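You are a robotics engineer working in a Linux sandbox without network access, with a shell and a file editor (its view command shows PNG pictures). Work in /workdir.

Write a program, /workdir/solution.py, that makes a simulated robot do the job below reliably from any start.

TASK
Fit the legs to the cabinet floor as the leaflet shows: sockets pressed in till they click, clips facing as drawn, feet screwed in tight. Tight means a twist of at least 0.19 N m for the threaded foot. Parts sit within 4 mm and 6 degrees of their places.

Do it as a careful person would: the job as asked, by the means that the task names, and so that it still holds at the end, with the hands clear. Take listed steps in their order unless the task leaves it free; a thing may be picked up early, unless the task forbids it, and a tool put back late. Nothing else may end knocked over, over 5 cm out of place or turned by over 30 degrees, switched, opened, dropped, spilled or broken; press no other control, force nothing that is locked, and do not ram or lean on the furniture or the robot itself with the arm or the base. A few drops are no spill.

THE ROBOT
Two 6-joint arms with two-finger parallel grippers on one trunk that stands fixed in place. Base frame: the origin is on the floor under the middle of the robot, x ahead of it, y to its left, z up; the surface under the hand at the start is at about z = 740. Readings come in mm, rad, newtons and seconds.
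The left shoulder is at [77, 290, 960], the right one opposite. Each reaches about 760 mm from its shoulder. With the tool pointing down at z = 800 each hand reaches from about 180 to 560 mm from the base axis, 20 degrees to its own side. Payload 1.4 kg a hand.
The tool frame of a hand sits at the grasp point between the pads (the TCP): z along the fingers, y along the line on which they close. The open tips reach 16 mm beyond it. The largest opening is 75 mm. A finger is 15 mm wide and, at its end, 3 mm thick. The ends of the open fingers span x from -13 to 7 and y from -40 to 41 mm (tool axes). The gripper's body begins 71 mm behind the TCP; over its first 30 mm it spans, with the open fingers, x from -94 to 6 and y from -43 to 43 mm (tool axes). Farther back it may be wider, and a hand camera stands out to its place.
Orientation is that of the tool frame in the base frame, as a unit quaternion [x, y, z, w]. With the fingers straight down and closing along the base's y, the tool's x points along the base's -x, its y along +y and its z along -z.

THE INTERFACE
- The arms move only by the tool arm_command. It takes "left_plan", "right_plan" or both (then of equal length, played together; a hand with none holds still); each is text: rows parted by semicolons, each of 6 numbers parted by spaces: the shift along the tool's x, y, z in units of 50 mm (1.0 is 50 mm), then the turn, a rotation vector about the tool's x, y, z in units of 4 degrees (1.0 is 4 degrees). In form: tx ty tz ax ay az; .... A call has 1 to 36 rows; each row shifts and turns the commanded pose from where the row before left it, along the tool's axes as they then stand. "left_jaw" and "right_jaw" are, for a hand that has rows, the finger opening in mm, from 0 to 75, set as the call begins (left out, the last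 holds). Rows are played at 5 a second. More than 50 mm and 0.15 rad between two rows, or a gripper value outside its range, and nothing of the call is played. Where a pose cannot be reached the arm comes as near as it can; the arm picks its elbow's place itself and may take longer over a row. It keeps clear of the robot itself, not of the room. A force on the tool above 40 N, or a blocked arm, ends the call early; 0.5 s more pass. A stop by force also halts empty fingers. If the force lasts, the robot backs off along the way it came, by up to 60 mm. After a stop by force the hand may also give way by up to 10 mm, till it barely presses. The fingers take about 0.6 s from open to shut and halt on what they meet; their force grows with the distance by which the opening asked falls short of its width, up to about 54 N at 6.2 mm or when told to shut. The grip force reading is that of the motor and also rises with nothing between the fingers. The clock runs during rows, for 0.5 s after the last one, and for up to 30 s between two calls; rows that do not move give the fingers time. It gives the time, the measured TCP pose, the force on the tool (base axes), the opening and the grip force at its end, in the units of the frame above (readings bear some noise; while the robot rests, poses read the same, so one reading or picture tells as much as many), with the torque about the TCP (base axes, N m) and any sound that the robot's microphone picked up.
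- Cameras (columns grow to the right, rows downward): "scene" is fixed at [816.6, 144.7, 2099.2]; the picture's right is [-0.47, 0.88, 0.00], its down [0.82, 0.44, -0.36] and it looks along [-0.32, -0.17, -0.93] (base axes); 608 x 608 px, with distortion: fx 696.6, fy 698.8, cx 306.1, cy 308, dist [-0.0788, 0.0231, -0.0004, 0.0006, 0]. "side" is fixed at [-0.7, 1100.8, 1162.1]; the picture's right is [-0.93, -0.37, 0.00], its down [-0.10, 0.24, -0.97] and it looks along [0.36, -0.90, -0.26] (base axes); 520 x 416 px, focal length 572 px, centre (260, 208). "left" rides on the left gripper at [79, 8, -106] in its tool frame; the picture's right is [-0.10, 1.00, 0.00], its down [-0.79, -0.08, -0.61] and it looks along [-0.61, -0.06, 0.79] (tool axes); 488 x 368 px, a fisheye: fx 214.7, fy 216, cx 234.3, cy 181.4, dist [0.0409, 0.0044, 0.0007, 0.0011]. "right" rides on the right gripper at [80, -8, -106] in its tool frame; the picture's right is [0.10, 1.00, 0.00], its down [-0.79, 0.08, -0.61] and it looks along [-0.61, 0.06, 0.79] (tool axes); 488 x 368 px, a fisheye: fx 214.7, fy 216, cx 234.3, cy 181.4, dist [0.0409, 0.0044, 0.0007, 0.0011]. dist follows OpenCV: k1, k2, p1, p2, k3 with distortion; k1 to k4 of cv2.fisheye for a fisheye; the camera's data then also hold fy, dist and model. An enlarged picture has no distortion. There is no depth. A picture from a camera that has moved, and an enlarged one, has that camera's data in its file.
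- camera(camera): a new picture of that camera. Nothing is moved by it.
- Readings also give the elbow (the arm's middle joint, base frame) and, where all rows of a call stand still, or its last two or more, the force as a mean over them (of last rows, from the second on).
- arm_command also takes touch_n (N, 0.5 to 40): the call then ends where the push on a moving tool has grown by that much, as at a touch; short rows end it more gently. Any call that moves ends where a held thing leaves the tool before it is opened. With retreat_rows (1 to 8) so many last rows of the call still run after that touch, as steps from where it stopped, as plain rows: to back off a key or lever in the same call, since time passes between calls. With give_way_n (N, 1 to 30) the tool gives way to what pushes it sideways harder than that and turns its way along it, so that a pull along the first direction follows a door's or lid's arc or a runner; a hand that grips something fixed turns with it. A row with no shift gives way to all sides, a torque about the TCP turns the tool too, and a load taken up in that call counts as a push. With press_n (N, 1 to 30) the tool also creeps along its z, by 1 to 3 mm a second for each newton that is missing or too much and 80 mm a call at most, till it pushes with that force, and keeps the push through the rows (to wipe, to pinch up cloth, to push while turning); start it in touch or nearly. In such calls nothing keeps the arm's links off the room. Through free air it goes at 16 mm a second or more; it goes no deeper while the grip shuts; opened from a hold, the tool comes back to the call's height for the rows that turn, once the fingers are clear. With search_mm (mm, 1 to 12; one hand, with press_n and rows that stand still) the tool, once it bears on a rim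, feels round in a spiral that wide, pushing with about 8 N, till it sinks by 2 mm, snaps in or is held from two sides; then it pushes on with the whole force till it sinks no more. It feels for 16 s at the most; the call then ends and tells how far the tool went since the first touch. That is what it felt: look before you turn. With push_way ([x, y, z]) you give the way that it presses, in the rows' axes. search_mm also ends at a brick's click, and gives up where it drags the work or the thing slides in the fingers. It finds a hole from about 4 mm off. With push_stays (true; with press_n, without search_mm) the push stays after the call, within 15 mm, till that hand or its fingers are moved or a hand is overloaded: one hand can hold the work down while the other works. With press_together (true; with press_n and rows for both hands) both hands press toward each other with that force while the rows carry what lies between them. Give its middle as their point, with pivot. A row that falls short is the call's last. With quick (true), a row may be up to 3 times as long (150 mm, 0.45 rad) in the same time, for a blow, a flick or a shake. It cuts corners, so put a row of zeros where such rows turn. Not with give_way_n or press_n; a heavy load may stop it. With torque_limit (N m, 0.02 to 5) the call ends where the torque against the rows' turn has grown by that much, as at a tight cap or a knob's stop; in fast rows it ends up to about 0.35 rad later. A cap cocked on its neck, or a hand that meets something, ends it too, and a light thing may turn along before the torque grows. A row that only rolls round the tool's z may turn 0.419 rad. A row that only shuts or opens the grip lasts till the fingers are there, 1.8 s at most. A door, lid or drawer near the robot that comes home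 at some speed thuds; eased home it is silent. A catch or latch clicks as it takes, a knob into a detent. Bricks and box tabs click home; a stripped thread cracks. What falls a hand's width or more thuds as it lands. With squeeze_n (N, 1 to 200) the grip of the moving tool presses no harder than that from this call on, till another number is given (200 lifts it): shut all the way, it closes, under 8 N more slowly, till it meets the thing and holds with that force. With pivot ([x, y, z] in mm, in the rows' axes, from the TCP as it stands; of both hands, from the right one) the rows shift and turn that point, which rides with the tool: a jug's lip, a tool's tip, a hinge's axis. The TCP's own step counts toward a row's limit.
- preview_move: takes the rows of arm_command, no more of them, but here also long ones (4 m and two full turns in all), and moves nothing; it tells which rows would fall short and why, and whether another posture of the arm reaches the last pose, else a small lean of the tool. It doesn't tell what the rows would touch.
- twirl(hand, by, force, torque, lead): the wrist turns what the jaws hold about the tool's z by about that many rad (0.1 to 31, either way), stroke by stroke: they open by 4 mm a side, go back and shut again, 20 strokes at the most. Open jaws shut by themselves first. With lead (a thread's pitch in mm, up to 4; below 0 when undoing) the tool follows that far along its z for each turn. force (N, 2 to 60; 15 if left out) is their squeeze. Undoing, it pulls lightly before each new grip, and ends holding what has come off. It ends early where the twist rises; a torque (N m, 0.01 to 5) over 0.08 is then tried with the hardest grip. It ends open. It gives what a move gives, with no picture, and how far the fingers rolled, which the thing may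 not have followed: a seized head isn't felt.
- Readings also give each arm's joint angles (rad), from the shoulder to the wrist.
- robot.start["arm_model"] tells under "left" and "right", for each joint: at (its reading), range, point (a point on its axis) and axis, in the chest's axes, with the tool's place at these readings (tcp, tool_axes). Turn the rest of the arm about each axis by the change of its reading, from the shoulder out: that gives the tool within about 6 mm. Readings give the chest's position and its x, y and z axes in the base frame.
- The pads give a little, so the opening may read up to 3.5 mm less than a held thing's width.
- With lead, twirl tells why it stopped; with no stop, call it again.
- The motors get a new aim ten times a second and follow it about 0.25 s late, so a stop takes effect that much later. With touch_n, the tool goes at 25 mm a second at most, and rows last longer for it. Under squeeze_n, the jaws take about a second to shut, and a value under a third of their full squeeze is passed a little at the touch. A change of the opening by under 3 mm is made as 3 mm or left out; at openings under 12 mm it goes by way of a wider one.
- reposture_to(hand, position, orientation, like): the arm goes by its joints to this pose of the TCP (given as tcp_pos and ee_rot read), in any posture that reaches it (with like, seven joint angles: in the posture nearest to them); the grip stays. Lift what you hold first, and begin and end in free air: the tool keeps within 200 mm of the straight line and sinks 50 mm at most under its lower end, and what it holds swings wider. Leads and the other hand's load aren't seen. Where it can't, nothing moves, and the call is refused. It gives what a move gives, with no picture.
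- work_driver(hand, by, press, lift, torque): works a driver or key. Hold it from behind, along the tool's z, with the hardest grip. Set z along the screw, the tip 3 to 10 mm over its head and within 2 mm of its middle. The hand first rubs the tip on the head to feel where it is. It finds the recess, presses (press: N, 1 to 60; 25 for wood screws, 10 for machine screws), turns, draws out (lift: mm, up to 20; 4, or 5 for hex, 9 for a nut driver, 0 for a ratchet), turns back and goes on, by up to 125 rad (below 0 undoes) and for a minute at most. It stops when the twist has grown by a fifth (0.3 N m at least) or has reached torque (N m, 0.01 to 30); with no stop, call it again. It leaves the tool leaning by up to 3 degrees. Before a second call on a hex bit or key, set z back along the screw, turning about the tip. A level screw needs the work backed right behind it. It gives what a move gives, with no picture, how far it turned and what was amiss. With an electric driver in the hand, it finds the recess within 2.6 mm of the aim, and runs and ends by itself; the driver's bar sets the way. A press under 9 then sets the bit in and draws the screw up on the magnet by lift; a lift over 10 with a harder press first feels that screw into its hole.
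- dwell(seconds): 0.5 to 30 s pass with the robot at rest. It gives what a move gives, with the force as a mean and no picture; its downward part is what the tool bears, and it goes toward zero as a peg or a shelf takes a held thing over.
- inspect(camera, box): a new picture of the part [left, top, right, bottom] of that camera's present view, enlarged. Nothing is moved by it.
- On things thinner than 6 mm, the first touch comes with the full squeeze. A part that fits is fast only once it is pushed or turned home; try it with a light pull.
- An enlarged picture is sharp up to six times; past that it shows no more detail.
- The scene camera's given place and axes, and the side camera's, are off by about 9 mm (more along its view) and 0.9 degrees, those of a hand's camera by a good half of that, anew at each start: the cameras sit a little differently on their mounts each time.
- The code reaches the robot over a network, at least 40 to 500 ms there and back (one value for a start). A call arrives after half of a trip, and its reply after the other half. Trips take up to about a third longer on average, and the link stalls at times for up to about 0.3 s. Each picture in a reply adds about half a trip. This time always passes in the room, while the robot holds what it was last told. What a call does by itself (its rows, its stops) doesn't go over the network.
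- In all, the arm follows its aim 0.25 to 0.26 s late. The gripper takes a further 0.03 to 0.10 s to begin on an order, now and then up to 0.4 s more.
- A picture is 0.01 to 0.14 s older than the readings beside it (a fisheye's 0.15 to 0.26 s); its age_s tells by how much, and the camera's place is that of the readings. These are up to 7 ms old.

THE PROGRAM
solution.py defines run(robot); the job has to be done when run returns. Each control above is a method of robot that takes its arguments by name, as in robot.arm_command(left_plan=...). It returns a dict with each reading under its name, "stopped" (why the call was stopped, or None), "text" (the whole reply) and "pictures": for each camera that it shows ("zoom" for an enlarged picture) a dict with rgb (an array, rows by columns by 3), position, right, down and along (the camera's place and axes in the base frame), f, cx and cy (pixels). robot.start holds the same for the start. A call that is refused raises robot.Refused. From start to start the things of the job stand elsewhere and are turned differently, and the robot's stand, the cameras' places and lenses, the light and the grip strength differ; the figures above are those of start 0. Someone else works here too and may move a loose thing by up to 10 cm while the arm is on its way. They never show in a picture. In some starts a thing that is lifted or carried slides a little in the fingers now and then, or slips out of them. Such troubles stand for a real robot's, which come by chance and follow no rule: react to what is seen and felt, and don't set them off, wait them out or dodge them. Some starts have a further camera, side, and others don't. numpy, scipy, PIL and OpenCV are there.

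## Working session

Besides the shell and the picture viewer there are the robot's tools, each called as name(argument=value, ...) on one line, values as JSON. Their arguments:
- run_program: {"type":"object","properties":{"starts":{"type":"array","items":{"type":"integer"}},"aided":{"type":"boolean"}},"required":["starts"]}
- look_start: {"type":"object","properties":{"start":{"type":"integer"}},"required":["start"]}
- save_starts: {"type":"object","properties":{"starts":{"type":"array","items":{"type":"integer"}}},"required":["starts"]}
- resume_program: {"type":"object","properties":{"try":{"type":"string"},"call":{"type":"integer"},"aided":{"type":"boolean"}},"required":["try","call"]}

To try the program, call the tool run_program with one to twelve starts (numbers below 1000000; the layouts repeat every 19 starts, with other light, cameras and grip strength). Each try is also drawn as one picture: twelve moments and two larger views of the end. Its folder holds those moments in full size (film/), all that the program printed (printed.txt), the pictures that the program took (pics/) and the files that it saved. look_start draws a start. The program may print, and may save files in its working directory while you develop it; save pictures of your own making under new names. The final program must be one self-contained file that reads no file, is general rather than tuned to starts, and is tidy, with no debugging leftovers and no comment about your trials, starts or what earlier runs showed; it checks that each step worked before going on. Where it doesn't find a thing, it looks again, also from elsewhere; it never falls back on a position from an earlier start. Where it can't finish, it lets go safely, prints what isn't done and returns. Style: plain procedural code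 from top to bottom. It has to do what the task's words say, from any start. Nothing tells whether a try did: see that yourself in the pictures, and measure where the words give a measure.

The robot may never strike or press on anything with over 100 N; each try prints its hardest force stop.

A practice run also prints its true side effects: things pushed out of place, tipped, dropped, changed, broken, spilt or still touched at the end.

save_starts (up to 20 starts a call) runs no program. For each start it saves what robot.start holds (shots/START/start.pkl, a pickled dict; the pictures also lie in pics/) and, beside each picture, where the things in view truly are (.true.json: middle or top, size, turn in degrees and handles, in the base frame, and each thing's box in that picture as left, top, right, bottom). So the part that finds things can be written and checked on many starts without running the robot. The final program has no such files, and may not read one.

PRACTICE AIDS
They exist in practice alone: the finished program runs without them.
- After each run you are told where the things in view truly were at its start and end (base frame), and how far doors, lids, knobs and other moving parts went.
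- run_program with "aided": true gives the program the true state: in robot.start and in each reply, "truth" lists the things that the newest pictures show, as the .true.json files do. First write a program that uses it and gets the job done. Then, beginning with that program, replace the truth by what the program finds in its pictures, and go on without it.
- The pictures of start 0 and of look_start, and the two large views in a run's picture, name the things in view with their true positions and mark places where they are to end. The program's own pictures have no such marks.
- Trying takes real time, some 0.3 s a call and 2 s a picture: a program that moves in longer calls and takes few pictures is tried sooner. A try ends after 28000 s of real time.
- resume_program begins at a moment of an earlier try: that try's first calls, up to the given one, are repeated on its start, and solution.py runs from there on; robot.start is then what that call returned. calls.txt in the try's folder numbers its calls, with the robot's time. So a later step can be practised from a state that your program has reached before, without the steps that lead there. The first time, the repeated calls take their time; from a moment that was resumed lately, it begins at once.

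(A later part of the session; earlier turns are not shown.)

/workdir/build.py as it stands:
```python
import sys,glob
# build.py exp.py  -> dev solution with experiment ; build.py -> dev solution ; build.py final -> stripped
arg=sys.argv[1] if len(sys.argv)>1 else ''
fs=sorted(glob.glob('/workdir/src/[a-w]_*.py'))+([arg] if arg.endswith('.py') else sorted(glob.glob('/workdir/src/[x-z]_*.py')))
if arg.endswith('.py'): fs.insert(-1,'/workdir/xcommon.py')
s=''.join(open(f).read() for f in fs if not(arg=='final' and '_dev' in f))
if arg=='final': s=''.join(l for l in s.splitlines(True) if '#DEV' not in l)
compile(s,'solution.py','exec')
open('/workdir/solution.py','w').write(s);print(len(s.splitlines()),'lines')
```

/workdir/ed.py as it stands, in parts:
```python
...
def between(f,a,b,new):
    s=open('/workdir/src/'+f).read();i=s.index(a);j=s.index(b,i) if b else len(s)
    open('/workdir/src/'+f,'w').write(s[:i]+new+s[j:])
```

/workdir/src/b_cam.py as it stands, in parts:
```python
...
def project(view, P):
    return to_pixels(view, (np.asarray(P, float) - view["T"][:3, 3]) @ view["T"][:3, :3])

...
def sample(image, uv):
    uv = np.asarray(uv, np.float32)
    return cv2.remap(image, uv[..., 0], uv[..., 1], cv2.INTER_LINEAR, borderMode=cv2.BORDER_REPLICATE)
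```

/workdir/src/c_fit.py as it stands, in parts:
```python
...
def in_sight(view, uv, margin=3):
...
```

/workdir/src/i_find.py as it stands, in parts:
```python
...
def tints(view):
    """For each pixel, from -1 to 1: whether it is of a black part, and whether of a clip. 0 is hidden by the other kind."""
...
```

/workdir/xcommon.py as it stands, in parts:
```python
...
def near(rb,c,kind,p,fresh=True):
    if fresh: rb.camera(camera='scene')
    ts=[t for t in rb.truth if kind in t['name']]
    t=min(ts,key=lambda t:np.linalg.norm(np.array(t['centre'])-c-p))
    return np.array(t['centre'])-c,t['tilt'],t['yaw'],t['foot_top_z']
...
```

```bash
cd /workdir && cat src/m_handle.py src/n_screw.py
```

```text
SEAT = {"socket": 759.0, "tube": 774.0, "clip": 800.0, "foot": 861.0}
MOUTH = {"socket": FLOOR_Z, "tube": 800.0, "clip": 879.0, "foot": 879.0}
SQUEEZE = {"socket": 200, "tube": 200, "clip": 25, "foot": 200}

def refit(views, parts, part):
    """Measures a loose part anew. Gives the shift from its old pose to the new one."""
    doubt = [4, 4, 0.7, 0, 0, 0.15] if part.get("rest") else [4, 4, 2, 0.08, 0.08, 0.15]
    if part["kind"] != "clip" and abs(part["T"][2, 2]) > 0.99:
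        doubt[5] = 0
    T, share = fit_part(hiding(views, but(parts, part)), part["kind"], part["T"], doubt, (9, 6, 4, 3, 2, 2))
    log("  refit", show(gap(part["T"], T)), "%.2f" % share)  #DEV
    check(share > 0.2, "a %s isn't seen where it was" % part["kind"])
    shift, part["T"] = T @ np.linalg.inv(part["T"]), T
    versus(part, "refit")  #DEV
    return shift

def fetch(arm, parts, part, tool, grip):
    """Picks a part up by this grip."""
    kind, width = part["kind"], GRIPS[part["kind"]][grip][1]
    part["failures"] = part.get("failures", 0) + 1
    travel(arm, parts, within_reach(arm, raised(tool, max(915 - tool[2, 3], 80))), 2, opening_for(width))
    views = [look(arm, parts)]
    check_places(views[0], parts)
    tool = refit(views, parts, part) @ tool
    travel(arm, parts, joints_for(arm, raised(tool, 55)), 3)
    views.append(look(arm, parts))
    check_places(views[1], parts)
    tool = refit(views[-1 if part.get("rest") else 0:], parts, part) @ tool
    settle(arm, raised(tool, min(moved(part["T"], np.vstack(SHAPES[kind]))[:, 2].max() - tool[2, 3] + 24, 45)), within=1.5)
    above = straight(arm, tool, step=8, wait=3)
    rep(arm, "down %.1f" % above)  #DEV
    if 1.5 < above < 5:
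        above = straight(arm, raised(tool, -above / 2), step=4, wait=2) - above / 2
    check(above < 5, "the fingers met something beside a %s" % kind)
    stay(arm, 1, 0, squeeze_n=SQUEEZE[kind])
    stay(arm, 2)
    rep(arm, "shut")  #DEV
    check(-4.5 < arm["width"] - width < 2.5, "a %s isn't rightly between the fingers" % kind)
    arm["grip"] = np.linalg.inv(true_pose(arm)) @ part["T"]
    arm["grip"][1, 3] = np.linalg.inv(GRIPS[kind][grip][0])[1, 3]
    arm["held"], arm["held width"], part["held"] = part, arm["width"], True
    straight(arm, raised(true_pose(arm), 55), step=12)
    part["failures"] -= 1

def sharpened(zoom):
    """Search widths that suit an enlarged picture, for a fit that is already near."""
    return np.maximum(np.array([4, 2.5, 1.6, 1.1, 1.1]) * zoom["f"][0] / 215, 2)

def fit_held(arm, parts, view):
    """Measures how the part lies in the fingers. Gives whether it is seen there."""
    part, tool, grip = arm["held"], true_pose(arm), arm["grip"]
    kind, others = part["kind"], but(parts, part)
    views, edges = hiding([view], others), part_edges(kind, 1.0)
    doubt = [2.5, 0.6, 2.5, 0.012, 0.07, 0.012, 0.15 if kind == "clip" else 1e-4]
    place = lambda x: tool @ nudge(x[:6]) @ grip @ frame(turn(x[6] * UP))
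    starts = [(0, 0, 0, 0)] + [(0, 0, 0, 0.25), (0, 0, 0, -0.25)] * (kind == "clip") + [
        (0, 6, 0, 0), (0, 0, 0.2, 0), (0, 0, -0.2, 0), (6, 0, 0, 0), (-6, 0, 0, 0), (0, 12, 0, 0), (0, 5, 0.4, 0), (0, 5, -0.4, 0)]
    fits = []
    for along, out, tip, spin in starts:
        fits.append(fit_edges(views, edges, place, doubt, (10, 7, 5, 3, 2, 2), [along, 0, out, 0, tip, 0, spin], 0.5))
        if fits[-1][1] > 0.75 * fits[-1][2]:
            break
    x, matched, seen, _ = max(fits, key=lambda fit: fit[1] / (fit[2] + 20))
    log("  held", show(x[:6]), "%.1f" % np.degrees(x[6]), matched, seen, len(fits))  #DEV
    zoom = close_up(arm, view, moved(place(x), np.vstack(SHAPES[kind])))
    x, matched, seen, _ = fit_edges(hiding([zoom], others), edges, place, doubt, sharpened(zoom), x, 0.7)
    log("  zoom", show(x[:6]), "%.1f" % np.degrees(x[6]), matched, seen, "swell %.1f" % DEV["swell"])  #DEV
    if matched > 0.4 * seen + 10:
        arm["grip"], part["T"] = np.linalg.inv(tool) @ place(x), place(x)
    versus(part, "held")  #DEV
    return matched > 0.4 * seen + 10

def fit_lean(views, parts, tube):
    """Measures how a tube leans in its socket."""
    pivot = frame(p=[*tube["hole"], SEAT["tube"] + 8])
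    place = lambda x: pivot @ nudge(np.r_[x[:2], 0, x[2:], 0]) @ frame(p=-8 * UP)
    start = np.r_[0, 0, turn_of(tube["T"][:3, :3])[:2]] if tube["T"][2, 2] < 1 else None
    x, matched, seen, _ = fit_edges(hiding(views, but(parts, tube)), part_edges("tube"), place, [0.6, 0.6, 0.04, 0.04], (8, 5, 3, 2, 2), start, 0.4)
    log("  lean", show(np.r_[x[:2], 0, x[2:], 0]), matched, seen, "top", moved(place(x), [0, 0, 105])[:2] - tube["hole"])  #DEV
    if matched > 0.4 * seen + 10:
        tube["T"] = place(x)
    versus(tube, "lean")  #DEV

def hand_for(arm, parts, goal, rise, ignored=()):
    """The cost and the hand's pose of the best way to hold the part at the goal, as it lies in the fingers now."""
    grips = [(np.linalg.inv(arm["grip"]), arm["held width"], 0)]
    cost, tools = options(arm, arm["held"]["kind"], goal, obstacles(arm, parts, ignored), rise, grips)
    return cost[0], tools[0]

def show_held(arm, parts, tool):
    """Holds the part near this pose with nothing but the white floor behind it, and measures it there.

    Gives the picture, or None if the part isn't seen in the fingers from two places.
    """
    held = arm["held"]
    shifts = np.array([(x, y, z) for x in range(-120, 151, 15) for y in range(-180, 181, 15) for z in (0, 25, 50)], float)
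    poses = frame(p=shifts) @ tool
    eye, corners = moved(poses, arm["mount"][:3, 3]), moved(poses @ arm["grip"], np.vstack(BULK[held["kind"]]))
    sight = unit(corners.mean(1) - eye)
    behind = eye + sight * ((FLOOR_Z - eye[:, 2]) / np.minimum(sight[:, 2], -0.1))[:, None]
    others = np.vstack([moved(p["T"], PART_SKIN[p["kind"]][::6]) for p in but(parts, held)] + [UP])
    spread = (unit(corners - eye[:, None]) @ sight[..., None]).min(1)
    crowd = ((unit(others - eye[:, None]) @ sight[..., None])[..., 0] > spread - 0.01).sum(1)
    cost = np.maximum(np.abs(behind[:, :2]) - [70, 85], 0).sum(1) + 0.3 * np.linalg.norm(shifts, axis=1) + 6 * np.minimum(crowd, 25)
    Q = joints_for(arm, poses)
    cost[leeway(arm["chain"], Q) < 0.06] = np.inf
    for _ in range(2):
        best = np.argsort(cost)[:min(200, np.isfinite(cost).sum())]
        check(len(best), "a pose is out of reach")
        i = best[np.minimum(room_for(arm, Q[best], carried(arm), obstacles(arm, parts)), 12).argmax()]
        travel(arm, parts, Q[i], 3)
        view = look(arm, parts)
        if fit_held(arm, parts, view):
            return view
        cost += 100 * (np.linalg.norm(shifts - shifts[i], axis=1) < 50)
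    return None

def bear_down(arm, T):
    """Pushes straight down toward T, harder step by step, till a click or to just under the arm's force stop."""
    push = force = 0
    for _ in range(5):
        push += min(36 - force, 12 if push else 16)
        force = play(arm, line(arm, T), step=8, wait=2, push=-push * UP)[arm["hand"] + "_wrist_force"][2]
        rep(arm, "push %.0f" % push)  #DEV
        if arm["aim"] is None or force > (22 if arm["clicked"] else 34):
            break
    relieve(arm, push)

def press_socket(arm, parts, seated, hole):
    """Sets the socket on its hole and, if it is seen to stand in the mouth, presses it home. Gives whether it clicked."""
    arm["clicked"] = False
    above = straight(arm, raised(seated, 5), step=4, wait=2)
    rep(arm, "touch %.1f" % (above + 5))  #DEV
    look(arm, parts)
    versus(arm["held"], "touch", True)  #DEV
    if np.linalg.norm(arm["held"]["T"][:2, 3] - hole) < 1.8:
        bear_down(arm, raised(seated, 2))
        rep(arm, "eased")  #DEV
    return arm["clicked"]

def slide_on(arm, entered, seated):
    """Lowers a part that fits loosely, first a little way and then to its seat. Gives whether it got there."""
    above = straight(arm, entered, step=5, wait=2)
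    rep(arm, "enter %.1f" % above)  #DEV
    if above > 6:
        return False
    for push in (0, 8):
        play(arm, line(arm, raised(seated, -3)), step=8, wait=2 + push // 8, push=-push * UP)
        above = true_pose(arm)[2, 3] - seated[2, 3]
        rep(arm, "seat %.1f" % above)  #DEV
        if above < 1.5:
            break
    return above < 3

def rise_over(kind, goal):
    return MOUTH[kind] - goal[2, 3] + 14

def put_in(arms, arm, parts, goal, step):
    """Fits the held part at its place. Gives whether that worked; if not, the part is still held."""
    part, hole = arm["held"], step[1]
    kind, rise = part["kind"], rise_over(part["kind"], goal)
    leg = [p for p in parts if p.get("hole") == hole]
    tube = next((p for p in leg if p["kind"] == "tube"), None)
    for aside in ((0, 0), (0, 0), (2, 0), (-2, 0), (0, 2), (0, -2)):
        cost, seated = hand_for(arm, parts, goal, rise, leg)
        if not np.isfinite(cost):
            return False
        upright = seated @ arm["grip"]
        views = [show_held(arm, parts, raised(seated, rise + 12))]
        if views[0] is None or not np.isfinite(hand_for(arm, parts, goal, rise, leg)[0]):
            return False
        seated = frame(p=seated[:3, :2] @ aside * [1, 1, 0]) @ upright @ np.linalg.inv(arm["grip"])
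        tip = arm["grip"][:3, 3]
        for settled in range(5):
            if tube:
                fit_lean(views[-1:] if kind == "clip" else views, parts, tube)
            lean = moved(tube["T"], HEIGHT["tube"] * UP)[:2] - hole if tube else np.zeros(2)
            mouth = frame(p=[*lean, rise - 14]) @ seated
            if not settled:
                travel(arm, parts, joints_for(arm, raised(mouth, 16)), 0)
            elif np.linalg.norm((moved(true_pose(arm), tip) - moved(mouth, tip))[:2]) < 0.6 + 0.2 * settled:
                break
            settle(arm, raised(mouth, 5), point=tip, within=0.8 if settled else 1.2)
            views[1:] = [look(arm, parts)]
            versus(part, "hover")  #DEV
        if press_socket(arm, parts, seated, hole) if kind == "socket" else slide_on(arm, raised(mouth, -12), seated):
            versus(dict(part, T=true_pose(arm) @ arm["grip"]), "seated", True)  #DEV
            part.update(step=step, hole=hole, goal=goal, checks=0, rounds=0)
            let_go(arm, max(rise, 40))
            return True
        relieve(arm)
        straight(arm, raised(mouth, 16), step=10)
        follow_floor(arms, parts)
    return False

def letting_go(arm, parts, T):
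    """The cost and the hand's pose for letting the held part go in pose T, and how far over it the fingers make that be."""
    for drop in (0, 3, 6, 12, 20):
        cost, tool = hand_for(arm, parts, raised(T, drop), 45)
        if np.isfinite(cost):
            break
    return cost + 5 * drop, tool, drop

def set_down(arm, parts, station):
    """Lets go of the held part in the station's first pose, and measures where it has come to rest, near the second."""
    part = arm["held"]
    cost, tool, drop = letting_go(arm, parts, station[0])
    check(np.isfinite(cost), "a %s can't be set down" % part["kind"])
    level = tool @ arm["grip"]
    show_held(arm, parts, raised(tool, 45))
    tool = level @ np.linalg.inv(arm["grip"])
    travel(arm, parts, joints_for(arm, raised(tool, 25)), 2)
    look(arm, parts)
    settle(arm, raised(tool, 12), within=3)
    straight(arm, raised(tool, -2), step=4, wait=2)
    rep(arm, "set down")  #DEV
    let_go(arm, 45)
    part.update(T=station[1] @ np.linalg.inv(station[0]) @ raised(level, -drop), rest=True)
    go(arm, [within_reach(arm, raised(true_pose(arm), 50))], wait=2)
    refit([look(arm, parts)], parts, part)

GRIP_Z = 888.0
RUN_DOWN = 1150.0

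def leaning(hole, way, by):
    """The move that leans a leg by so many degrees this way, about its root."""
    root = frame(p=[*hole, SEAT["tube"] + 11])
    return root @ frame(turn(np.radians(by) * np.cross(UP, way))) @ np.linalg.inv(root)

def plan_strokes(arms, parts, hole, most=16):
    """The arm, and the hand's poses in at most so many steps of 10 degrees, for the best clockwise stroke on a foot."""
    best = (-np.inf, None, None)
    headings = np.arange(180, -181, -10)
    for arm in arms:
        solids = obstacles(arm, parts, [p for p in parts if p.get("hole") == hole and p["kind"] in ("tube", "foot")])
        for pitch in range(0, 46, 5):
            poses = pointing([*hole, GRIP_Z], headings, pitch)
            Q = joints_for(arm, raised(poses[:, None], np.array([-6, 40])))
            ok = (leeway(arm["chain"], Q).min(1) > 0.12) & (room_for(arm, Q[:, 0], hand_skin(75), solids) > 7)
            first = 0
            for i in range(len(ok)):
                if not ok[i]:
                    first = i + 1
                elif i > first and np.abs(Q[i, 0] - Q[i - 1, 0]).max() > 0.6:
                    first = i
                first = max(first, i - most)
                if i - first < 4:
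                    continue
                merit = i - first - pitch / 4 - 0.2 * abs(Q[(first + i) // 2, 0, 5]) + (arm["side"] * hole[1] > 0) * 3
                if merit > best[0]:
                    best = (merit, arm, poses[first:i + 1])
    check(best[1], "no hand can turn a foot")
    return best[1:]

def twist_on(arm, reply):
    """The twist that the fingers bear about their own length."""
    return -float(np.array(reply[arm["hand"] + "_torque"]) @ skeleton(arm["chain"], arm["q"])[0][:3, 2])

def grip_foot(arm):
    stay(arm, 1, 0, squeeze_n=200)
    check(abs(arm["width"] - 55) < 4, "a foot isn't rightly between the fingers")

def hardest_push(arm, Q):
    """The push straight down, in N, at which the soft joints have given so far that the arm would soon count as blocked."""
    give = np.sum(forward(arm["chain"], Q)[1][:, 2] ** 2 / STIFFNESS, 1).max() / 1000
    return min(36, 112 / give)

def tighten(arm, parts, hole):
    """Twists a seated foot tight. Its tube would spin along, so it is pressed down and leant against its socket's wall.

    The less the arm can press down, the more it pushes aside; both together would pry the socket out.
    """
    poses = plan_strokes([arm], parts, hole, 4)[1]
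    push = hardest_push(arm, joints_for(arm, poses))
    openings = [-p["goal"][:3, 0] for p in parts if p.get("hole") == hole and p["kind"] == "clip"]
    way = unit(sum(openings) if openings else np.r_[moved(arm["stand"], arm["chain"]["point"][0])[:2] - hole, 0])
    Q, twists = joints_for(arm, leaning(hole, way, 5.3) @ poses), []
    for _ in range(8):
        most = (40 - push) / 4.5
        force = min(1.2 * len(twists), most) * way - push * UP
        straight(arm, poses[0], step=44, wait=2)
        grip_foot(arm)
        play(arm, Q[:1], step=10, push=force)
        rep(arm, "lean")  #DEV
        if arm["aim"] is not None:
            twists.append(twist_on(arm, play(arm, Q[1:], step=25, push=force)))
            rep(arm, " tight %.1f %.0f %.2f" % (force @ way, push, twists[-1]))  #DEV
            leg_state(hole, "twisted")  #DEV
        if arm["aim"] is None:
            push *= 0.9
        else:
            play(arm, [joints_for(arm, poses[-1])], step=15, push=-0.65 * push * UP)
        relieve(arm)
        stay(arm, 1, 75)
        if len(twists) > 1 and (twists[-1] > 0.44 or 1.2 * len(twists) > most + 1.1 and max(twists) > 0.27):
            break
    check(max(twists, default=0) > 0.24, "a foot isn't felt to be tight")

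def come_to_foot(arms, arm, parts, pose):
    park(arms, parts, arm)
    travel(arm, parts, joints_for(arm, raised(pose, 40)), 3, 75)
    look(arm, parts)
    settle(arm, raised(pose, 34), within=2)
    check(straight(arm, pose, step=10, wait=2) < 6, "the fingers met something beside a foot")

def screw(arms, parts, foot):
    """Runs a foot down in strokes and tightens it."""
    hole = foot["hole"]
    arm, poses = plan_strokes(arms, parts, hole)
    log("strokes", hole, arm["hand"], len(poses), "pitch %.0f" % np.degrees(np.arccos(min(1, -poses[0][2, 2]))))  #DEV
    come_to_foot(arms, arm, parts, poses[0])
    Q = joints_for(arm, poses)
    at, push = 0, min(18, 0.85 * hardest_push(arm, Q))
    while foot.setdefault("turned", 0) < RUN_DOWN:
        go(arm, Q[at::-1], step=44, wait=1)
        grip_foot(arm)
        reply = play(arm, Q[[0, *range(min(len(Q), int((RUN_DOWN - foot["turned"]) / 10) + 2))]], step=44, wait=1, push=-push * UP)
        push *= 0.85 if arm["aim"] is None else 1
        check(push > 8, "a foot can't be turned")
        at = np.abs(Q - (arm["q"] if arm["aim"] is None else arm["goal"])).max(1).argmin()
        foot["turned"] += 10 * at
        rep(arm, "turn %.2f" % twist_on(arm, reply))  #DEV
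        leg_state(hole, "turn")  #DEV
        relieve(arm)
        stay(arm, 1, 75)
    half = len(Q) // 2
    go(arm, Q[np.linspace(at, half, abs(at - half) + 1).astype(int)], step=44)
    foot["turned"] -= 300
    tighten(arm, parts, hole)
    straight(arm, raised(true_pose(arm), 40), step=20, wait=2)
    foot["T"] = raised(foot["T"], -13)
    foot["tight"] = True
    leg_state(hole, "tight")  #DEV
```

```bash
cd /workdir && cat > /tmp/e.py <<'E'
import sys;sys.path.insert(0,'/workdir')
from ed import *
between('i_find.py','        if near.any():\n            uv = project(view, P[near])','    return votes /','''        grown = cv2.dilate(tints(view), np.ones((3, 3)))
        for i in np.flatnonzero(near.any(1)):
            uv = project(view, P[i, near[i]])
            ok = in_sight(view, uv)
            votes[i, near[i]] += ok[..., None] * sample(grown, uv)
            count[i, near[i]] += ok
''')
E
cat ed.py; python3 /tmp/e.py; sed -n '/^def vote_on_room/,/^def match_rests/p' src/i_find.py; python3 mem.py
```

```text
def sub(f,a,b,n=1):
    s=open('/workdir/src/'+f).read()
    if a not in s: print('MISSING',f,a[:70]);return
    open('/workdir/src/'+f,'w').write(s.replace(a,b) if n==0 else s.replace(a,b,n))
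def between(f,a,b,new):
    s=open('/workdir/src/'+f).read();i=s.index(a);j=s.index(b,i) if b else len(s)
    open('/workdir/src/'+f,'w').write(s[:i]+new+s[j:])
def vote_on_room(views, xs, ys):
    """How far the pictures agree that each cell over the bench holds a black part, or a clip."""
    x, y, z = np.meshgrid(xs, ys, CELL * (np.arange(28) + 0.5), indexing="ij")
    P = np.stack([x, y, z + ground(x, y)], -1).astype(np.float32)
    votes, count = np.zeros(x.shape + (2,), np.float32), np.zeros(x.shape, np.float32)
    for view in views:
        near = np.linalg.norm(P[:, :, 0] - view["T"][:3, 3], axis=-1) < 2.1 * view["f"][0]
        near &= in_sight(dict(view, hidden=np.zeros(view["rgb"].shape[:2])), project(view, P[:, :, 7]), -40)
        grown = cv2.dilate(tints(view), np.ones((3, 3)))
        for i in np.flatnonzero(near.any(1)):
            uv = project(view, P[i, near[i]])
            ok = in_sight(view, uv)
            votes[i, near[i]] += ok[..., None] * sample(grown, uv)
            count[i, near[i]] += ok
    return votes / np.maximum(count + 0.5, 2.5)[..., None]

def match_rests(room, kind, rest):
import 92.33203125 92.58203125
13 [(608, 608, 3), (608, 608, 3), (608, 608, 3), (368, 488, 3), (368, 488, 3)] 113.58984375 112.765625
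15.297540187835693 196.32421875 196.328125
120 16 err 0.7 1.3 share 0.46..0.93 merit 0.36
    tube [ 82. 434. 804.] e0.6 tilt 0 0 [('tube', (0, 0), 0.36, 0.46), ('tube', (0, 90), 0.43, 0.1)] 0.46
```

```bash
cd /workdir && echo '{"until":99,"tmax":4200,"resume":"/workdir/runs/041_start49/ck885.pkl","start":49}' > dev.json && python3 build.py
```

```text
2037 lines
```

resume_program(try="041_start49", call=885, aided=true)

```text
start 49: the program ran to its end; ended at 2639 s after 473 calls; force stops 0; side effects: none; picture: runs/053_start49/film.png
truly, at the start (base frame, mm): leg tube middle [390.0, 419.0, 804.0], turned -97.0 degrees; leg tube middle [478.0, -217.0, 804.0], turned -90.0 degrees; leg tube middle [479.0, 307.0, 804.0], turned 141.0 degrees; leg tube middle [544.0, -217.0, 804.0], turned -90.0 degrees; kickboard clip middle [331.0, 466.0, 759.0], turned 173.0 degrees; kickboard clip middle [302.0, -315.0, 759.0], turned -92.0 degrees; kickboard clip middle [485.0, 470.0, 759.0], turned 70.0 degrees; kickboard clip middle [367.0, -311.0, 759.0], turned -7.0 degrees; leg socket middle [315.0, 317.0, 772.0], turned -90.0 degrees; threaded foot middle [560.0, 472.0, 774.0], turned 86.0 degrees; leg socket middle [315.0, -227.0, 772.0], turned -90.0 degrees; threaded foot middle [472.0, -300.0, 774.0], turned -90.0 degrees; leg socket middle [400.0, 317.0, 772.0], turned -90.0 degrees; threaded foot middle [555.0, 390.0, 774.0], turned -90.0 degrees; leg socket middle [400.0, -227.0, 772.0], turned -90.0 degrees; threaded foot middle [555.0, -300.0, 774.0], turned -90.0 degrees
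truly, at the end (base frame, mm): leg tube middle [520.0, 204.0, 826.0], turned -18.0 degrees; leg tube middle [521.0, -116.0, 826.0], turned 51.0 degrees; leg tube middle [351.0, 204.0, 826.0], turned 14.0 degrees; leg tube middle [351.0, -115.0, 826.0], turned 137.0 degrees; kickboard clip middle [521.0, 216.0, 807.0], turned 180.0 degrees; kickboard clip middle [339.0, 203.0, 821.0], turned -87.0 degrees; kickboard clip middle [350.0, 217.0, 807.0], turned -178.0 degrees; kickboard clip middle [339.0, -115.0, 807.0], turned -89.0 degrees; leg socket middle [521.0, 204.0, 779.0], turned 172.0 degrees; threaded foot middle [351.0, 204.0, 871.0], turned -67.0 degrees; leg socket middle [521.0, -116.0, 779.0], turned 16.0 degrees; threaded foot middle [521.0, -116.0, 871.0], turned 51.0 degrees; leg socket middle [351.0, 204.0, 779.0], turned -175.0 degrees; threaded foot middle [520.0, 204.0, 871.0], turned 10.0 degrees; leg socket middle [351.0, -116.0, 779.0], turned -160.0 degrees; threaded foot middle [351.0, -115.0, 871.0], turned 151.0 degrees
```

```bash
cd /workdir; cat seg.sh; egrep "CHECKPOINT|RUB|JOG|LEG seen|LEG end|CLIP|SETBACK|STOP|plan " runs/053_start49/log.txt | cut -c1-150 | head -90; cat runs/053_start49/printed.txt | tail -3
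```

```text
#!/bin/bash
# seg.sh run_start from to [width] [exclude]: log lines between two call numbers
awk -v a=$2 -v b=$3 '{n=substr($1,2)+0; if(n>=a&&n<=b)print}' /workdir/runs/$1*/log.txt | grep -vE "${5:-^$}" | sed -E 's/^#([0-9]+) t[0-9]+ c[0-9]+ +/\1 /; s/ Q \[[^]]*\]//; s/ +/ /g; s/np.float64//g' | cut -c1-${4:-130}
#885 t1712 c1 CHECKPOINT 885 done 20
#890 t1716 c1   CLIP 890 (-1.2 -0.2 0.2 | -0.7 15.5 -29.0) 114 135 [-99. 134. 142.]
#893 t1723 c2   CLIP 893 (-0.2 -0.3 -0.0 | 1.5 0.5 -10.5) 145 164 [ 29. -78. 152.]
#894 t1723 c2    LEG seen c(2 12 z800 t0 y169) c(-12 7 z809 t16 y-119) t(0 0 z774 t0 y-29) f(0 0 z849 t0 y-110)
#894 t1723 c3   plan 7.2 6
#894 t1723 c3 RUB (-85.0, 160.0) 800.0 left 3 x [-0.9   0.35  0.25] z [-0.29 -0.08 -0.95] o 0 depth 2.4,0.5 drop 2.1 (-0.2 -0.3 -0.0 | 1.5 0.5 -10.5)
#913 t1760 c4   CLIP 913 (-1.5 0.9 0.1 | -1.2 15.7 -28.6) 118 143 [-22. 172. 138.]
#916 t1765 c5   CLIP 916 (-1.8 0.2 0.2 | 2.3 -2.0 -9.4) 52 55 [-65. 161. 137.]
#917 t1765 c5    LEG seen c(2 11 z800 t0 y169) c(-13 6 z810 t16 y-119) t(-1 -1 z774 t0 y-29) f(-1 -1 z849 t0 y-110)
#917 t1765 c5   plan 7.4 6
#917 t1765 c5 RUB (-85.0, 160.0) 800.0 left 3 x [-0.96 -0.01  0.29] z [-0.29  0.08 -0.95] o 0 depth 1.6,1.5 drop 2.0 (-1.8 0.2 0.2 | 2.3 -2.0 -9.4)
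#940 t1812 c8   CLIP 940 (-1.1 0.7 -0.2 | -1.4 13.6 -13.7) 124 157 [ 24. 162. 150.]
#943 t1818 c8   CLIP 943 (-1.0 0.6 -0.2 | -0.2 -0.3 2.8) 69 82 [ 52. 172. 144.]
#944 t1818 c8    LEG seen c(-1 11 z800 t0 y-176) c(-14 2 z810 t14 y-104) t(0 -1 z774 t0 y-26) f(0 -1 z849 t0 y-107)
#944 t1818 c8 JOG (-85.0, 160.0) left 14
#960 t1845 c9   CLIP 960 (-1.1 0.8 -0.3 | -0.4 14.2 -11.6) 135 141 [  16. -168.  143.]
#963 t1851 c10   CLIP 963 (-0.2 1.3 0.4 | 0.8 -1.7 7.1) 60 73 [-14. 172. 138.]
#964 t1851 c10    LEG seen c(-2 12 z800 t0 y-173) c(-14 2 z810 t15 y-101) t(0 -1 z774 t0 y-12) f(0 -1 z849 t0 y-93)
#964 t1851 c10   plan 7.6 6
#964 t1851 c10 RUB (-85.0, 160.0) 800.0 left 3 x [-0.73  0.62  0.3 ] z [-0.26  0.15 -0.95] o 0 depth 3.2,0.0 drop 2.0 (-0.2 1.3 0.4 | 0.8 -1.7 7.1)
#984 t1889 c13   CLIP 984 (-2.1 1.0 0.1 | -0.8 15.6 -16.8) 111 137 [-38. 175. 134.]
#987 t1897 c14   CLIP 987 (-1.6 -0.8 0.2 | 1.2 0.1 0.6) 137 159 [ 12. -86. 152.]
#988 t1897 c14    LEG seen c(0 12 z800 t0 y-180) c(-13 4 z810 t16 y-107) t(0 0 z774 t0 y-14) f(0 0 z849 t0 y-95)
#988 t1897 c14 JOG (-85.0, 160.0) left 17
#1006 t1932 c16   CLIP 1006 (-0.7 1.3 -0.0 | 1.5 12.6 -3.0) 126 140 [  -5. -169.  146.]
#1009 t1938 c16   CLIP 1009 (0.3 0.5 -0.0 | -1.0 -0.4 3.7) 74 82 [ 23. 169. 145.]
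#1010 t1938 c16    LEG seen c(-2 13 z800 t0 y-176) c(-14 1 z810 t14 y-93) t(0 0 z774 t0 y2) f(0 0 z849 t0 y-79)
#1010 t1938 c17   plan 3.6 6
#1010 t1938 c17 RUB (-85.0, 160.0) 814.0 left 2 x [0.09 0.77 0.64] z [-0.11  0.64 -0.76] o 75 depth 2.2,0.5 drop 5.7 (-0.7 1.3 -0.0 | 1.5 12.6 -3.0)
#1029 t1971 c19   CLIP 1029 (-1.3 -0.2 -0.3 | -1.0 -0.8 -1.2) 141 155 [ 10. 141. 172.]
#1032 t1978 c20   CLIP 1032 (0.3 -0.1 0.2 | 1.2 -0.2 5.0) 122 157 [ 12. -84. 155.]
#1033 t1978 c20    LEG seen c(-1 13 z800 t0 y-176) c(-12 0 z814 t0 y-91) t(0 0 z774 t0 y2) f(0 0 z849 t0 y-80)
#1033 t1978 c21   plan 8.1 6
#1033 t1978 c21 RUB (-85.0, 160.0) 800.0 left 2 x [-0.9  -0.35  0.25] z [-0.29  0.08 -0.95] o 0 depth 2.0,0.5 drop 2.0 (0.3 -0.1 0.2 | 1.2 -0.2 5.0)
#1053 t2014 c22   CLIP 1053 (-1.2 1.2 0.1 | 1.5 13.9 -1.6) 128 153 [-24. 149. 160.]
#1056 t2021 c23   CLIP 1056 (-1.6 0.0 0.0 | 0.9 -0.4 3.5) 124 149 [  7. -85. 152.]
#1057 t2021 c23    LEG seen c(-1 12 z800 t0 y-177) c(-14 0 z809 t15 y-92) t(0 0 z774 t0 y2) f(0 0 z849 t0 y-79)
#1057 t2021 c23 JOG (-85.0, 160.0) left 0
#1074 t2051 c25   CLIP 1074 (-1.1 0.6 0.3 | 1.4 14.1 -2.3) 104 128 [ -61. -168.  129.]
#1077 t2056 c26   CLIP 1077 (-0.3 0.7 -0.0 | 0.0 0.1 5.1) 57 65 [-28. 167. 141.]
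#1078 t2056 c26    LEG seen c(-2 13 z800 t0 y-175) c(-14 0 z810 t15 y-92) t(0 0 z774 t0 y2) f(0 0 z849 t0 y-79)
#1078 t2056 c26   plan 8.0 6
#1078 t2056 c26 RUB (-85.0, 160.0) 800.0 left 2 x [-0.95  0.05  0.3 ] z [-0.3  -0.3  -0.91] o 0 depth 2.4,1.5 drop 2.0 (-0.3 0.7 -0.0 | 0.0 0.1 5.1)
#1098 t2094 c28   CLIP 1098 (-1.1 1.1 0.1 | 0.7 13.7 -3.9) 138 169 [-30. 116. 188.]
#1101 t2098 c28   CLIP 1101 (-1.6 0.8 -0.1 | -0.2 -1.9 1.6) 61 68 [ -5. 171. 143.]
#1102 t2098 c28    LEG seen c(-1 12 z800 t0 y-178) c(-14 0 z809 t15 y-94) t(0 0 z774 t0 y1) f(0 0 z849 t0 y-80)
#1102 t2098 c29 JOG (-85.0, 160.0) left 4
#1118 t2125 c29   CLIP 1118 (-0.7 0.9 -0.0 | 1.8 12.4 -1.8) 125 139 [  -9. -170.  146.]
#1121 t2131 c30   CLIP 1121 (0.2 0.7 -0.0 | -0.9 -1.1 4.5) 74 81 [ 26. 172. 143.]
#1122 t2131 c30    LEG seen c(-2 13 z800 t0 y-175) c(-14 1 z810 t13 y-92) t(0 0 z774 t0 y5) f(0 0 z849 t0 y-76)
#1122 t2131 c31   plan 3.8 6
#1122 t2131 c31 RUB (-85.0, 160.0) 814.0 left 2 x [-0.03 -0.82  0.57] z [-0.19 -0.55 -0.81] o 75 depth 1.4,1.5 drop 5.7 (-0.7 0.9 -0.0 | 1.8 12.4 -1.8
#1137 t2159 c32   CLIP 1137 (-1.1 -0.3 0.1 | 0.8 8.0 -3.7) 116 130 [ -42. -168.  137.]
#1140 t2165 c33   CLIP 1140 (-0.2 0.2 0.1 | 0.1 0.1 5.1) 54 61 [-31. 166. 139.]
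#1141 t2165 c33    LEG seen c(-1 13 z800 t0 y-175) c(-13 2 z811 t9 y-94) t(0 0 z774 t0 y5) f(0 0 z849 t0 y-76)
#1141 t2165 c33   plan 8.1 6
#1141 t2165 c33 RUB (-85.0, 160.0) 800.0 left 2 x [-0.88  0.28  0.38] z [-0.3   0.3  -0.91] o 0 depth 1.6,0.0 drop 2.0 (-0.2 0.2 0.1 | 0.1 0.1 5.1)
#1158 t2198 c35   CLIP 1158 (-1.5 1.2 -0.0 | 0.2 13.3 -9.7) 134 166 [-40. 114. 187.]
#1161 t2204 c36   CLIP 1161 (-1.7 -0.6 0.1 | 1.3 0.1 0.4) 139 159 [ 11. -84. 155.]
#1162 t2204 c36    LEG seen c(0 12 z800 t0 y180) c(-14 2 z810 t14 y-100) t(0 0 z774 t0 y5) f(0 0 z849 t0 y-77)
#1162 t2204 c36 JOG (-85.0, 160.0) left 10
#1179 t2236 c38   CLIP 1179 (-1.3 1.4 -0.3 | 1.3 14.6 -9.9) 130 141 [   9. -166.  149.]
#1182 t2241 c38   CLIP 1182 (-0.6 0.7 0.1 | -0.4 0.4 0.7) 74 76 [ 15. 173. 143.]
#1183 t2241 c38    LEG seen c(-1 13 z800 t0 y-179) c(-14 2 z810 t15 y-100) t(0 0 z774 t0 y14) f(0 0 z849 t0 y-67)
#1183 t2241 c39   plan 5.7 6
#1183 t2241 c39 RUB (-85.0, 160.0) 814.0 right 3 x [ 0.02  0.5  -0.86] z [-0.15 -0.85 -0.5 ] o 75 depth 3.0,0.0 drop 6.3 (-1.3 1.4 -0.3 | 1.3 14.6 -9.
#1205 t2294 c41   CLIP 1205 (-1.3 0.1 -0.4 | -1.0 -0.7 2.9) 144 163 [ 10. 146. 175.]
#1208 t2300 c41   CLIP 1208 (-0.5 -0.4 0.1 | 1.0 0.2 2.4) 124 152 [ 10. -84. 155.]
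#1209 t2300 c41    LEG seen c(-1 13 z800 t0 y-178) c(-12 -1 z814 t0 y-87) t(0 0 z774 t0 y14) f(0 0 z849 t0 y-67)
#1209 t2300 c42 CHECKPOINT 1209 done 20
#1216 t2316 c43   CLIP 1216 (-0.3 0.3 -0.3 | 0.4 14.1 -83.2) 222 260 [105.   1. 194.]
#1217 t2316 c43    LEG seen c(-3 15 z796 t16 y-174) t(-1 1 z774 t0 y137) f(-1 1 z849 t0 y152)
#1217 t2316 c44   plan 10.0 6
#1217 t2316 c44 RUB (-85.0, -160.0) 800.0 right 11 x [-0.22  0.96 -0.18] z [-0.47 -0.27 -0.84] o 0 depth 2.4,0.5 drop 6.2 (-0.3 0.3 -0.3 | 0.4 14.1 -8
#1241 t2377 c45   CLIP 1241 (-1.9 -0.1 -0.5 | -1.1 -0.1 9.5) 155 162 [ 64. 165. 148.]
#1242 t2377 c45    LEG seen c(-11 -2 z800 t0 y-81) t(0 0 z774 t0 y139) f(0 0 z849 t0 y154)
#1242 t2377 c46   plan 4.2 6
#1242 t2377 c46 RUB (-85.0, -160.0) 800.0 right 3 x [ 0.09 -0.77  0.64] z [-0.11 -0.64 -0.76] o 75 depth 2.2,1.5 drop 2.0 (-1.9 -0.1 -0.5 | -1.1 -0.1 
#1262 t2416 c48   CLIP 1262 (-1.6 0.7 0.1 | 0.9 -0.6 6.1) 126 136 [ -13. -171.  142.]
#1263 t2416 c48    LEG seen c(-12 -1 z800 t0 y-84) t(0 0 z774 t0 y139) f(0 0 z849 t0 y154)
#1263 t2416 c48   plan 4.7 6
#1263 t2416 c48 RUB (-85.0, -160.0) 800.0 right 3 x [-0.17  0.85  0.5 ] z [-0.25  0.45 -0.86] o 75 depth 3.8,0.0 drop 2.0 (-1.6 0.7 0.1 | 0.9 -0.6 6.1
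#1280 t2452 c50   CLIP 1280 (-1.5 0.1 -0.3 | 1.0 -0.7 0.9) 139 149 [   0. -171.  143.]
#1281 t2452 c50    LEG seen c(-12 1 z800 t0 y-89) t(0 1 z774 t0 y137) f(0 1 z849 t0 y151)
#1281 t2452 c50 CHECKPOINT 1281 done 20
#1288 t2468 c51   CLIP 1288 (1.0 0.1 -0.6 | 0.7 12.5 -78.0) 103 127 [-194.   52.   99.]
#1289 t2468 c51    LEG seen c(14 3 z796 t14 y100) t(1 1 z774 t0 y-22) f(1 1 z849 t0 y7)
#1289 t2468 c51   plan 36.2 6
#1289 t2468 c51 RUB (85.0, 160.0) 800.0 left 7 x [ 0.02  0.5  -0.86] z [-0.15 -0.85 -0.5 ] o 75 depth 3.0,0.5 drop 5.7 (1.0 0.1 -0.6 | 0.7 12.5 -78.0)
#1310 t2518 c55   CLIP 1310 (-0.5 -0.5 0.0 | -2.3 12.3 -29.2) 141 154 [-42. 142. 165.]
```

```bash
cd /workdir && egrep "SETBACK|refit|MOVE|found tube" runs/041_start74/log.txt | cut -c1-170 | sed -n '8,60p'
```

```text
#72 t152 c50  found tube (0, 0) [ 139. -284.  804.] 0.27 [('tube', (0, 0), 0.34, 0.27), ('tube', (0, 90), 0.36, 0.18)]
#73 t152 c51 MOVE ('socket', (85.0, 160.0), 0, 0) left [-120.  272.  772.] pitch 0 w 41 
#76 t185 c52   refit (-0.1 -0.0 0.0 | -0.0 -0.0 0.0) 0.75
#76 t185 c52    truth refit socket [-120.  272.  772.] est-truth [-0.3  0.2  0.5] tilt 0/0.0 yaw -90.0 [752.0, 793.0]
#78 t187 c52   refit (-0.1 0.1 0.1 | -0.0 0.0 -0.0) 0.75
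#78 t187 c52    truth refit socket [-120.  272.  772.] est-truth [-0.4  0.3  0.6] tilt 0/0.0 yaw -90.0 [752.0, 793.0]
#107 t230 c53 MOVE ('socket', (85.0, -160.0), 0, 0) right [-142. -264.  772.] pitch 0 w 41 
#111 t243 c53   refit (-0.2 -0.1 -0.0 | -0.0 -0.0 -0.0) 0.75
#111 t243 c53    truth refit socket [-142. -264.  772.] est-truth [-0.4 -0.1  0.5] tilt 0/0.0 yaw -93.0 [752.0, 793.0]
#113 t246 c53   refit (0.3 0.0 0.0 | -0.0 0.0 0.0) 0.74
#113 t246 c53    truth refit socket [-142. -264.  772.] est-truth [-0.1 -0.   0.5] tilt 0/0.0 yaw -93.0 [752.0, 793.0]
#151 t309 c55 MOVE ('socket', (-85.0, 160.0), 0, 0) left [-36. 271. 772.] pitch 5 w 41 
#155 t323 c55   refit (0.4 0.1 -0.0 | -0.0 0.0 -0.0) 0.75
#155 t323 c55    truth refit socket [-35. 272. 772.] est-truth [-0.2 -0.7  0.5] tilt 0/0.0 yaw -90.0 [752.0, 793.0]
#157 t326 c55   refit (0.1 0.0 -0.0 | -0.0 0.0 -0.0) 0.62
#157 t326 c55    truth refit socket [-35. 272. 772.] est-truth [-0.1 -0.6  0.4] tilt 0/0.0 yaw -90.0 [752.0, 793.0]
#181 t358 c56 MOVE ('socket', (-85.0, -160.0), 0, 0) right [ -48. -273.  772.] pitch 5 w 41 
#185 t370 c56   refit (0.1 0.1 -0.0 | -0.0 0.0 0.0) 0.75
#185 t370 c56    truth refit socket [ -35. -272.  772.] est-truth [-13.3  -0.6   0.5] tilt 0/0.0 yaw -90.0 [752.0, 793.0]
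#187 t372 c56   refit (0.2 0.0 0.0 | -0.0 -0.0 -0.0) 0.74
#187 t372 c56    truth refit socket [ -35. -272.  772.] est-truth [-13.1  -0.6   0.5] tilt 0/0.0 yaw -90.0 [752.0, 793.0]
#211 t407 c58 MOVE ('tube', (85.0, 160.0), 0, 0) left [ 42. 259. 804.] pitch 10 w 32 
#215 t420 c58   refit (0.5 1.1 -0.2 | 0.0 -0.0 0.0) 0.55
#215 t420 c58    truth refit tube [ 43. 262. 804.] est-truth [-0.5 -1.7  0.3] tilt 0/0.0 yaw -90.0 [752.0, 857.0]
#217 t422 c59   refit (-0.2 -0.7 -0.2 | 0.0 -0.0 -0.0) 0.51
#217 t422 c59    truth refit tube [ 43. 262. 804.] est-truth [-0.7 -2.4  0.1] tilt 0/0.0 yaw -90.0 [752.0, 857.0]
#236 t451 c60 MOVE ('tube', (85.0, -160.0), 0, 0) right [  30. -264.  804.] pitch 5 w 32 
#240 t464 c60   refit (-0.3 -0.5 -0.0 | -0.0 -0.0 0.0) 0.50
#240 t464 c60    truth refit tube [  43. -262.  804.] est-truth [-13.3  -2.8   0.5] tilt 0/0.0 yaw -90.0 [752.0, 857.0]
#242 t466 c61   refit (0.3 0.4 -0.5 | -0.0 -0.0 0.0) 0.60
#242 t466 c61    truth refit tube [  43. -262.  804.] est-truth [-13.   -2.5  -0. ] tilt 0/0.0 yaw -90.0 [752.0, 857.0]
#265 t505 c62 MOVE ('tube', (-85.0, 160.0), 0, 0) right [ 126. -289.  804.] pitch 10 w 32 
#267 t510 c62   refit (-0.6 1.3 -0.0 | -0.0 -0.0 -0.0) 0.15
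#267 t510 c62 SETBACK a tube isn't seen where it was 
#299 t568 c76  found tube (0, 90) [219. 405. 756.] 0.49 [('tube', (0, 90), 0.33, 0.49)]
#299 t568 c76  found tube (0, 0) [ 125. -289.  804.] 0.33 [('tube', (0, 0), 0.36, 0.33)]
#327 t644 c97  found tube (0, 90) [219. 404. 756.] 0.63 [('tube', (0, 90), 0.39, 0.63), ('tube', (0, 0), 0.3, 0.04)]
#327 t644 c97  found tube (0, 0) [ 126. -289.  804.] 0.30 [('tube', (0, 0), 0.39, 0.3)]
#328 t644 c98 MOVE ('tube', (-85.0, 160.0), 0, 0) right [ 126. -289.  804.] pitch 10 w 32 
#331 t672 c99   refit (-0.7 -0.5 -0.0 | -0.0 -0.0 -0.0) 0.15
#331 t672 c99 SETBACK a tube isn't seen where it was 
#363 t731 c112  found tube (0, 90) [219. 405. 756.] 0.64 [('tube', (0, 90), 0.41, 0.64)]
#363 t731 c112  found tube (0, 0) [ 126. -289.  804.] 0.31 [('tube', (0, 0), 0.36, 0.31)]
#391 t808 c135  found tube (0, 90) [219. 404. 756.] 0.69 [('tube', (0, 90), 0.45, 0.69)]
#391 t808 c135  found tube (0, 0) [ 126. -289.  804.] 0.32 [('tube', (0, 0), 0.39, 0.32)]
#392 t808 c140 MOVE ('tube', (-85.0, 160.0), 0, 0) right [ 126. -289.  804.] pitch 10 w 32 
#395 t841 c140   refit (-0.6 -0.1 0.0 | -0.0 0.0 0.0) 0.14
#395 t841 c140 SETBACK a tube isn't seen where it was 
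#427 t899 c155  found tube (0, 90) [219. 405. 756.] 0.72 [('tube', (0, 90), 0.41, 0.72), ('tube', (0, 0), 0.08, 0.03)]
#427 t899 c155  found tube (0, 0) [ 125. -289.  804.] 0.37 [('tube', (0, 0), 0.34, 0.37), ('foot', (0, 62), 0.46, 0.22)]
#455 t976 c173  found tube (0, 90) [219. 404. 756.] 0.69 [('tube', (0, 90), 0.43, 0.69)]
#455 t976 c173  found tube (0, 0) [ 126. -289.  804.] 0.34 [('tube', (0, 0), 0.37, 0.34)]
#456 t976 c178 MOVE ('tube', (-85.0, 160.0), 0, 0) right [ 126. -289.  804.] pitch 10 w 32 
```

```bash
cd /workdir && egrep "CHECKPOINT|RUB|JOG|LEG seen|LEG end|SETBACK|STOP" runs/053_start49/log.txt | cut -c1-150 | tail -22; cat runs/053_start49/printed.txt | tail -3; cat sv.py
```

```text
#1183 t2241 c39 RUB (-85.0, 160.0) 814.0 right 3 x [ 0.02  0.5  -0.86] z [-0.15 -0.85 -0.5 ] o 75 depth 3.0,0.0 drop 6.3 (-1.3 1.4 -0.3 | 1.3 14.6 -9.
#1209 t2300 c41    LEG seen c(-1 13 z800 t0 y-178) c(-12 -1 z814 t0 y-87) t(0 0 z774 t0 y14) f(0 0 z849 t0 y-67)
#1209 t2300 c42 CHECKPOINT 1209 done 20
#1217 t2316 c43    LEG seen c(-3 15 z796 t16 y-174) t(-1 1 z774 t0 y137) f(-1 1 z849 t0 y152)
#1217 t2316 c44 RUB (-85.0, -160.0) 800.0 right 11 x [-0.22  0.96 -0.18] z [-0.47 -0.27 -0.84] o 0 depth 2.4,0.5 drop 6.2 (-0.3 0.3 -0.3 | 0.4 14.1 -8
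#1242 t2377 c45    LEG seen c(-11 -2 z800 t0 y-81) t(0 0 z774 t0 y139) f(0 0 z849 t0 y154)
#1242 t2377 c46 RUB (-85.0, -160.0) 800.0 right 3 x [ 0.09 -0.77  0.64] z [-0.11 -0.64 -0.76] o 75 depth 2.2,1.5 drop 2.0 (-1.9 -0.1 -0.5 | -1.1 -0.1 
#1263 t2416 c48    LEG seen c(-12 -1 z800 t0 y-84) t(0 0 z774 t0 y139) f(0 0 z849 t0 y154)
#1263 t2416 c48 RUB (-85.0, -160.0) 800.0 right 3 x [-0.17  0.85  0.5 ] z [-0.25  0.45 -0.86] o 75 depth 3.8,0.0 drop 2.0 (-1.6 0.7 0.1 | 0.9 -0.6 6.1
#1281 t2452 c50    LEG seen c(-12 1 z800 t0 y-89) t(0 1 z774 t0 y137) f(0 1 z849 t0 y151)
#1281 t2452 c50 CHECKPOINT 1281 done 20
#1289 t2468 c51    LEG seen c(14 3 z796 t14 y100) t(1 1 z774 t0 y-22) f(1 1 z849 t0 y7)
#1289 t2468 c51 RUB (85.0, 160.0) 800.0 left 7 x [ 0.02  0.5  -0.86] z [-0.15 -0.85 -0.5 ] o 75 depth 3.0,0.5 drop 5.7 (1.0 0.1 -0.6 | 0.7 12.5 -78.0)
#1311 t2518 c55    LEG seen c(7 12 z796 t12 y152) t(0 0 z774 t0 y-22) f(0 0 z849 t0 y7)
#1311 t2518 c55 RUB (85.0, 160.0) 800.0 left 5 x [-0.98  0.02  0.21] z [-0.21 -0.21 -0.95] o 0 depth 1.6,1.5 drop 5.7 (-0.5 -0.5 0.0 | -2.3 12.3 -29.2
#1332 t2564 c56    LEG seen c(0 12 z800 t0 y180) t(-1 0 z774 t0 y-18) f(-1 0 z849 t0 y10)
#1332 t2564 c57 CHECKPOINT 1332 done 20
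#1342 t2607 c59    LEG seen c(-1 13 z800 t0 y-178) c(-12 -1 z814 t0 y-87) t(0 0 z774 t0 y14) f(0 0 z849 t0 y-67)
#1342 t2607 c59 CHECKPOINT 1342 done 22
#1350 t2622 c59    LEG seen c(-12 1 z800 t0 y-89) t(0 1 z774 t0 y137) f(0 1 z849 t0 y151)
#1350 t2622 c60 CHECKPOINT 1350 done 23
#1358 t2638 c60    LEG seen c(0 12 z800 t0 y180) t(-1 0 z774 t0 y-18) f(-1 0 z849 t0 y10)
# sv.py run cols scale n n n ... [ckN] : montage of kept views (with parts of checkpoint N, else with last fit)
from dev import *
import sys
run,cols,k=sys.argv[1],int(sys.argv[2]),float(sys.argv[3]);ns=[a for a in sys.argv[4:] if a.isdigit()];ck=[a[2:] for a in sys.argv[4:] if a.startswith('ck')]
ims=[]
for n in ns:
    v=load_view(run,n)
    if 'raw' in sys.argv: v.pop('fit',0);v.pop('hidden',0)
    im=draw_parts(v,load_ck(run,ck[0])[1],k) if ck else draw_fit(v,k,0.8)
    cv2.putText(im,n,(4,16),0,0.6,(0,255,255),2);ims.append(im)
tile(ims,cols)
```

```bash
cd /workdir && ls runs/041_start74/views | tr '\n' ' ' | cut -c1-300; python3 sv.py 041_start74 2 1.5 267 331 raw; egrep "SLID" runs/041_start74/log.txt | head -5; egrep "truth +tube" runs/041_start74/log.txt | head -5
```

```text
10.pkl 106.pkl 107.pkl 111.pkl 113.pkl 12.pkl 120.pkl 121.pkl 124.pkl 129.pkl 134.pkl 138.pkl 14.pkl 140.pkl 15.pkl 150.pkl 151.pkl 155.pkl 157.pkl 164.pkl 165.pkl 168.pkl 170.pkl 18.pkl 180.pkl 181.pkl 185.pkl 187.pkl 194.pkl 195.pkl 198.pkl 20.pkl 200.pkl 210.pkl 211.pkl 215.pkl 217.pkl 22.pkl 224
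#151 t309 c54   SLID (6.7 1.8 0.0 | 0.0 0.0 1.3)
#44 t70 c23    truth  tube [  43. -262.  804.] est-truth [-0.1  0.3  0.5] tilt 0/0.0 yaw -90.0 [752.0, 857.0]
#44 t70 c23    truth  tube [ 43. 262. 804.] est-truth [-0.3 -0.1  0.5] tilt 0/0.0 yaw -90.0 [752.0, 857.0]
#44 t70 c23    truth  tube [217. 411. 756.] est-truth [-1.2  0.3  0. ] tilt 90/90.0 yaw 91.0 [733.0, 778.0]
#44 t70 c23    truth  tube [ 139. -284.  804.] est-truth [-0.1 -0.3  0.5] tilt 0/0.0 yaw -169.0 [752.0, 857.0]
#72 t152 c50    truth  tube [ 43. 262. 804.] est-truth [-0.2 -0.1  0.5] tilt 0/0.0 yaw -90.0 [752.0, 857.0]
```

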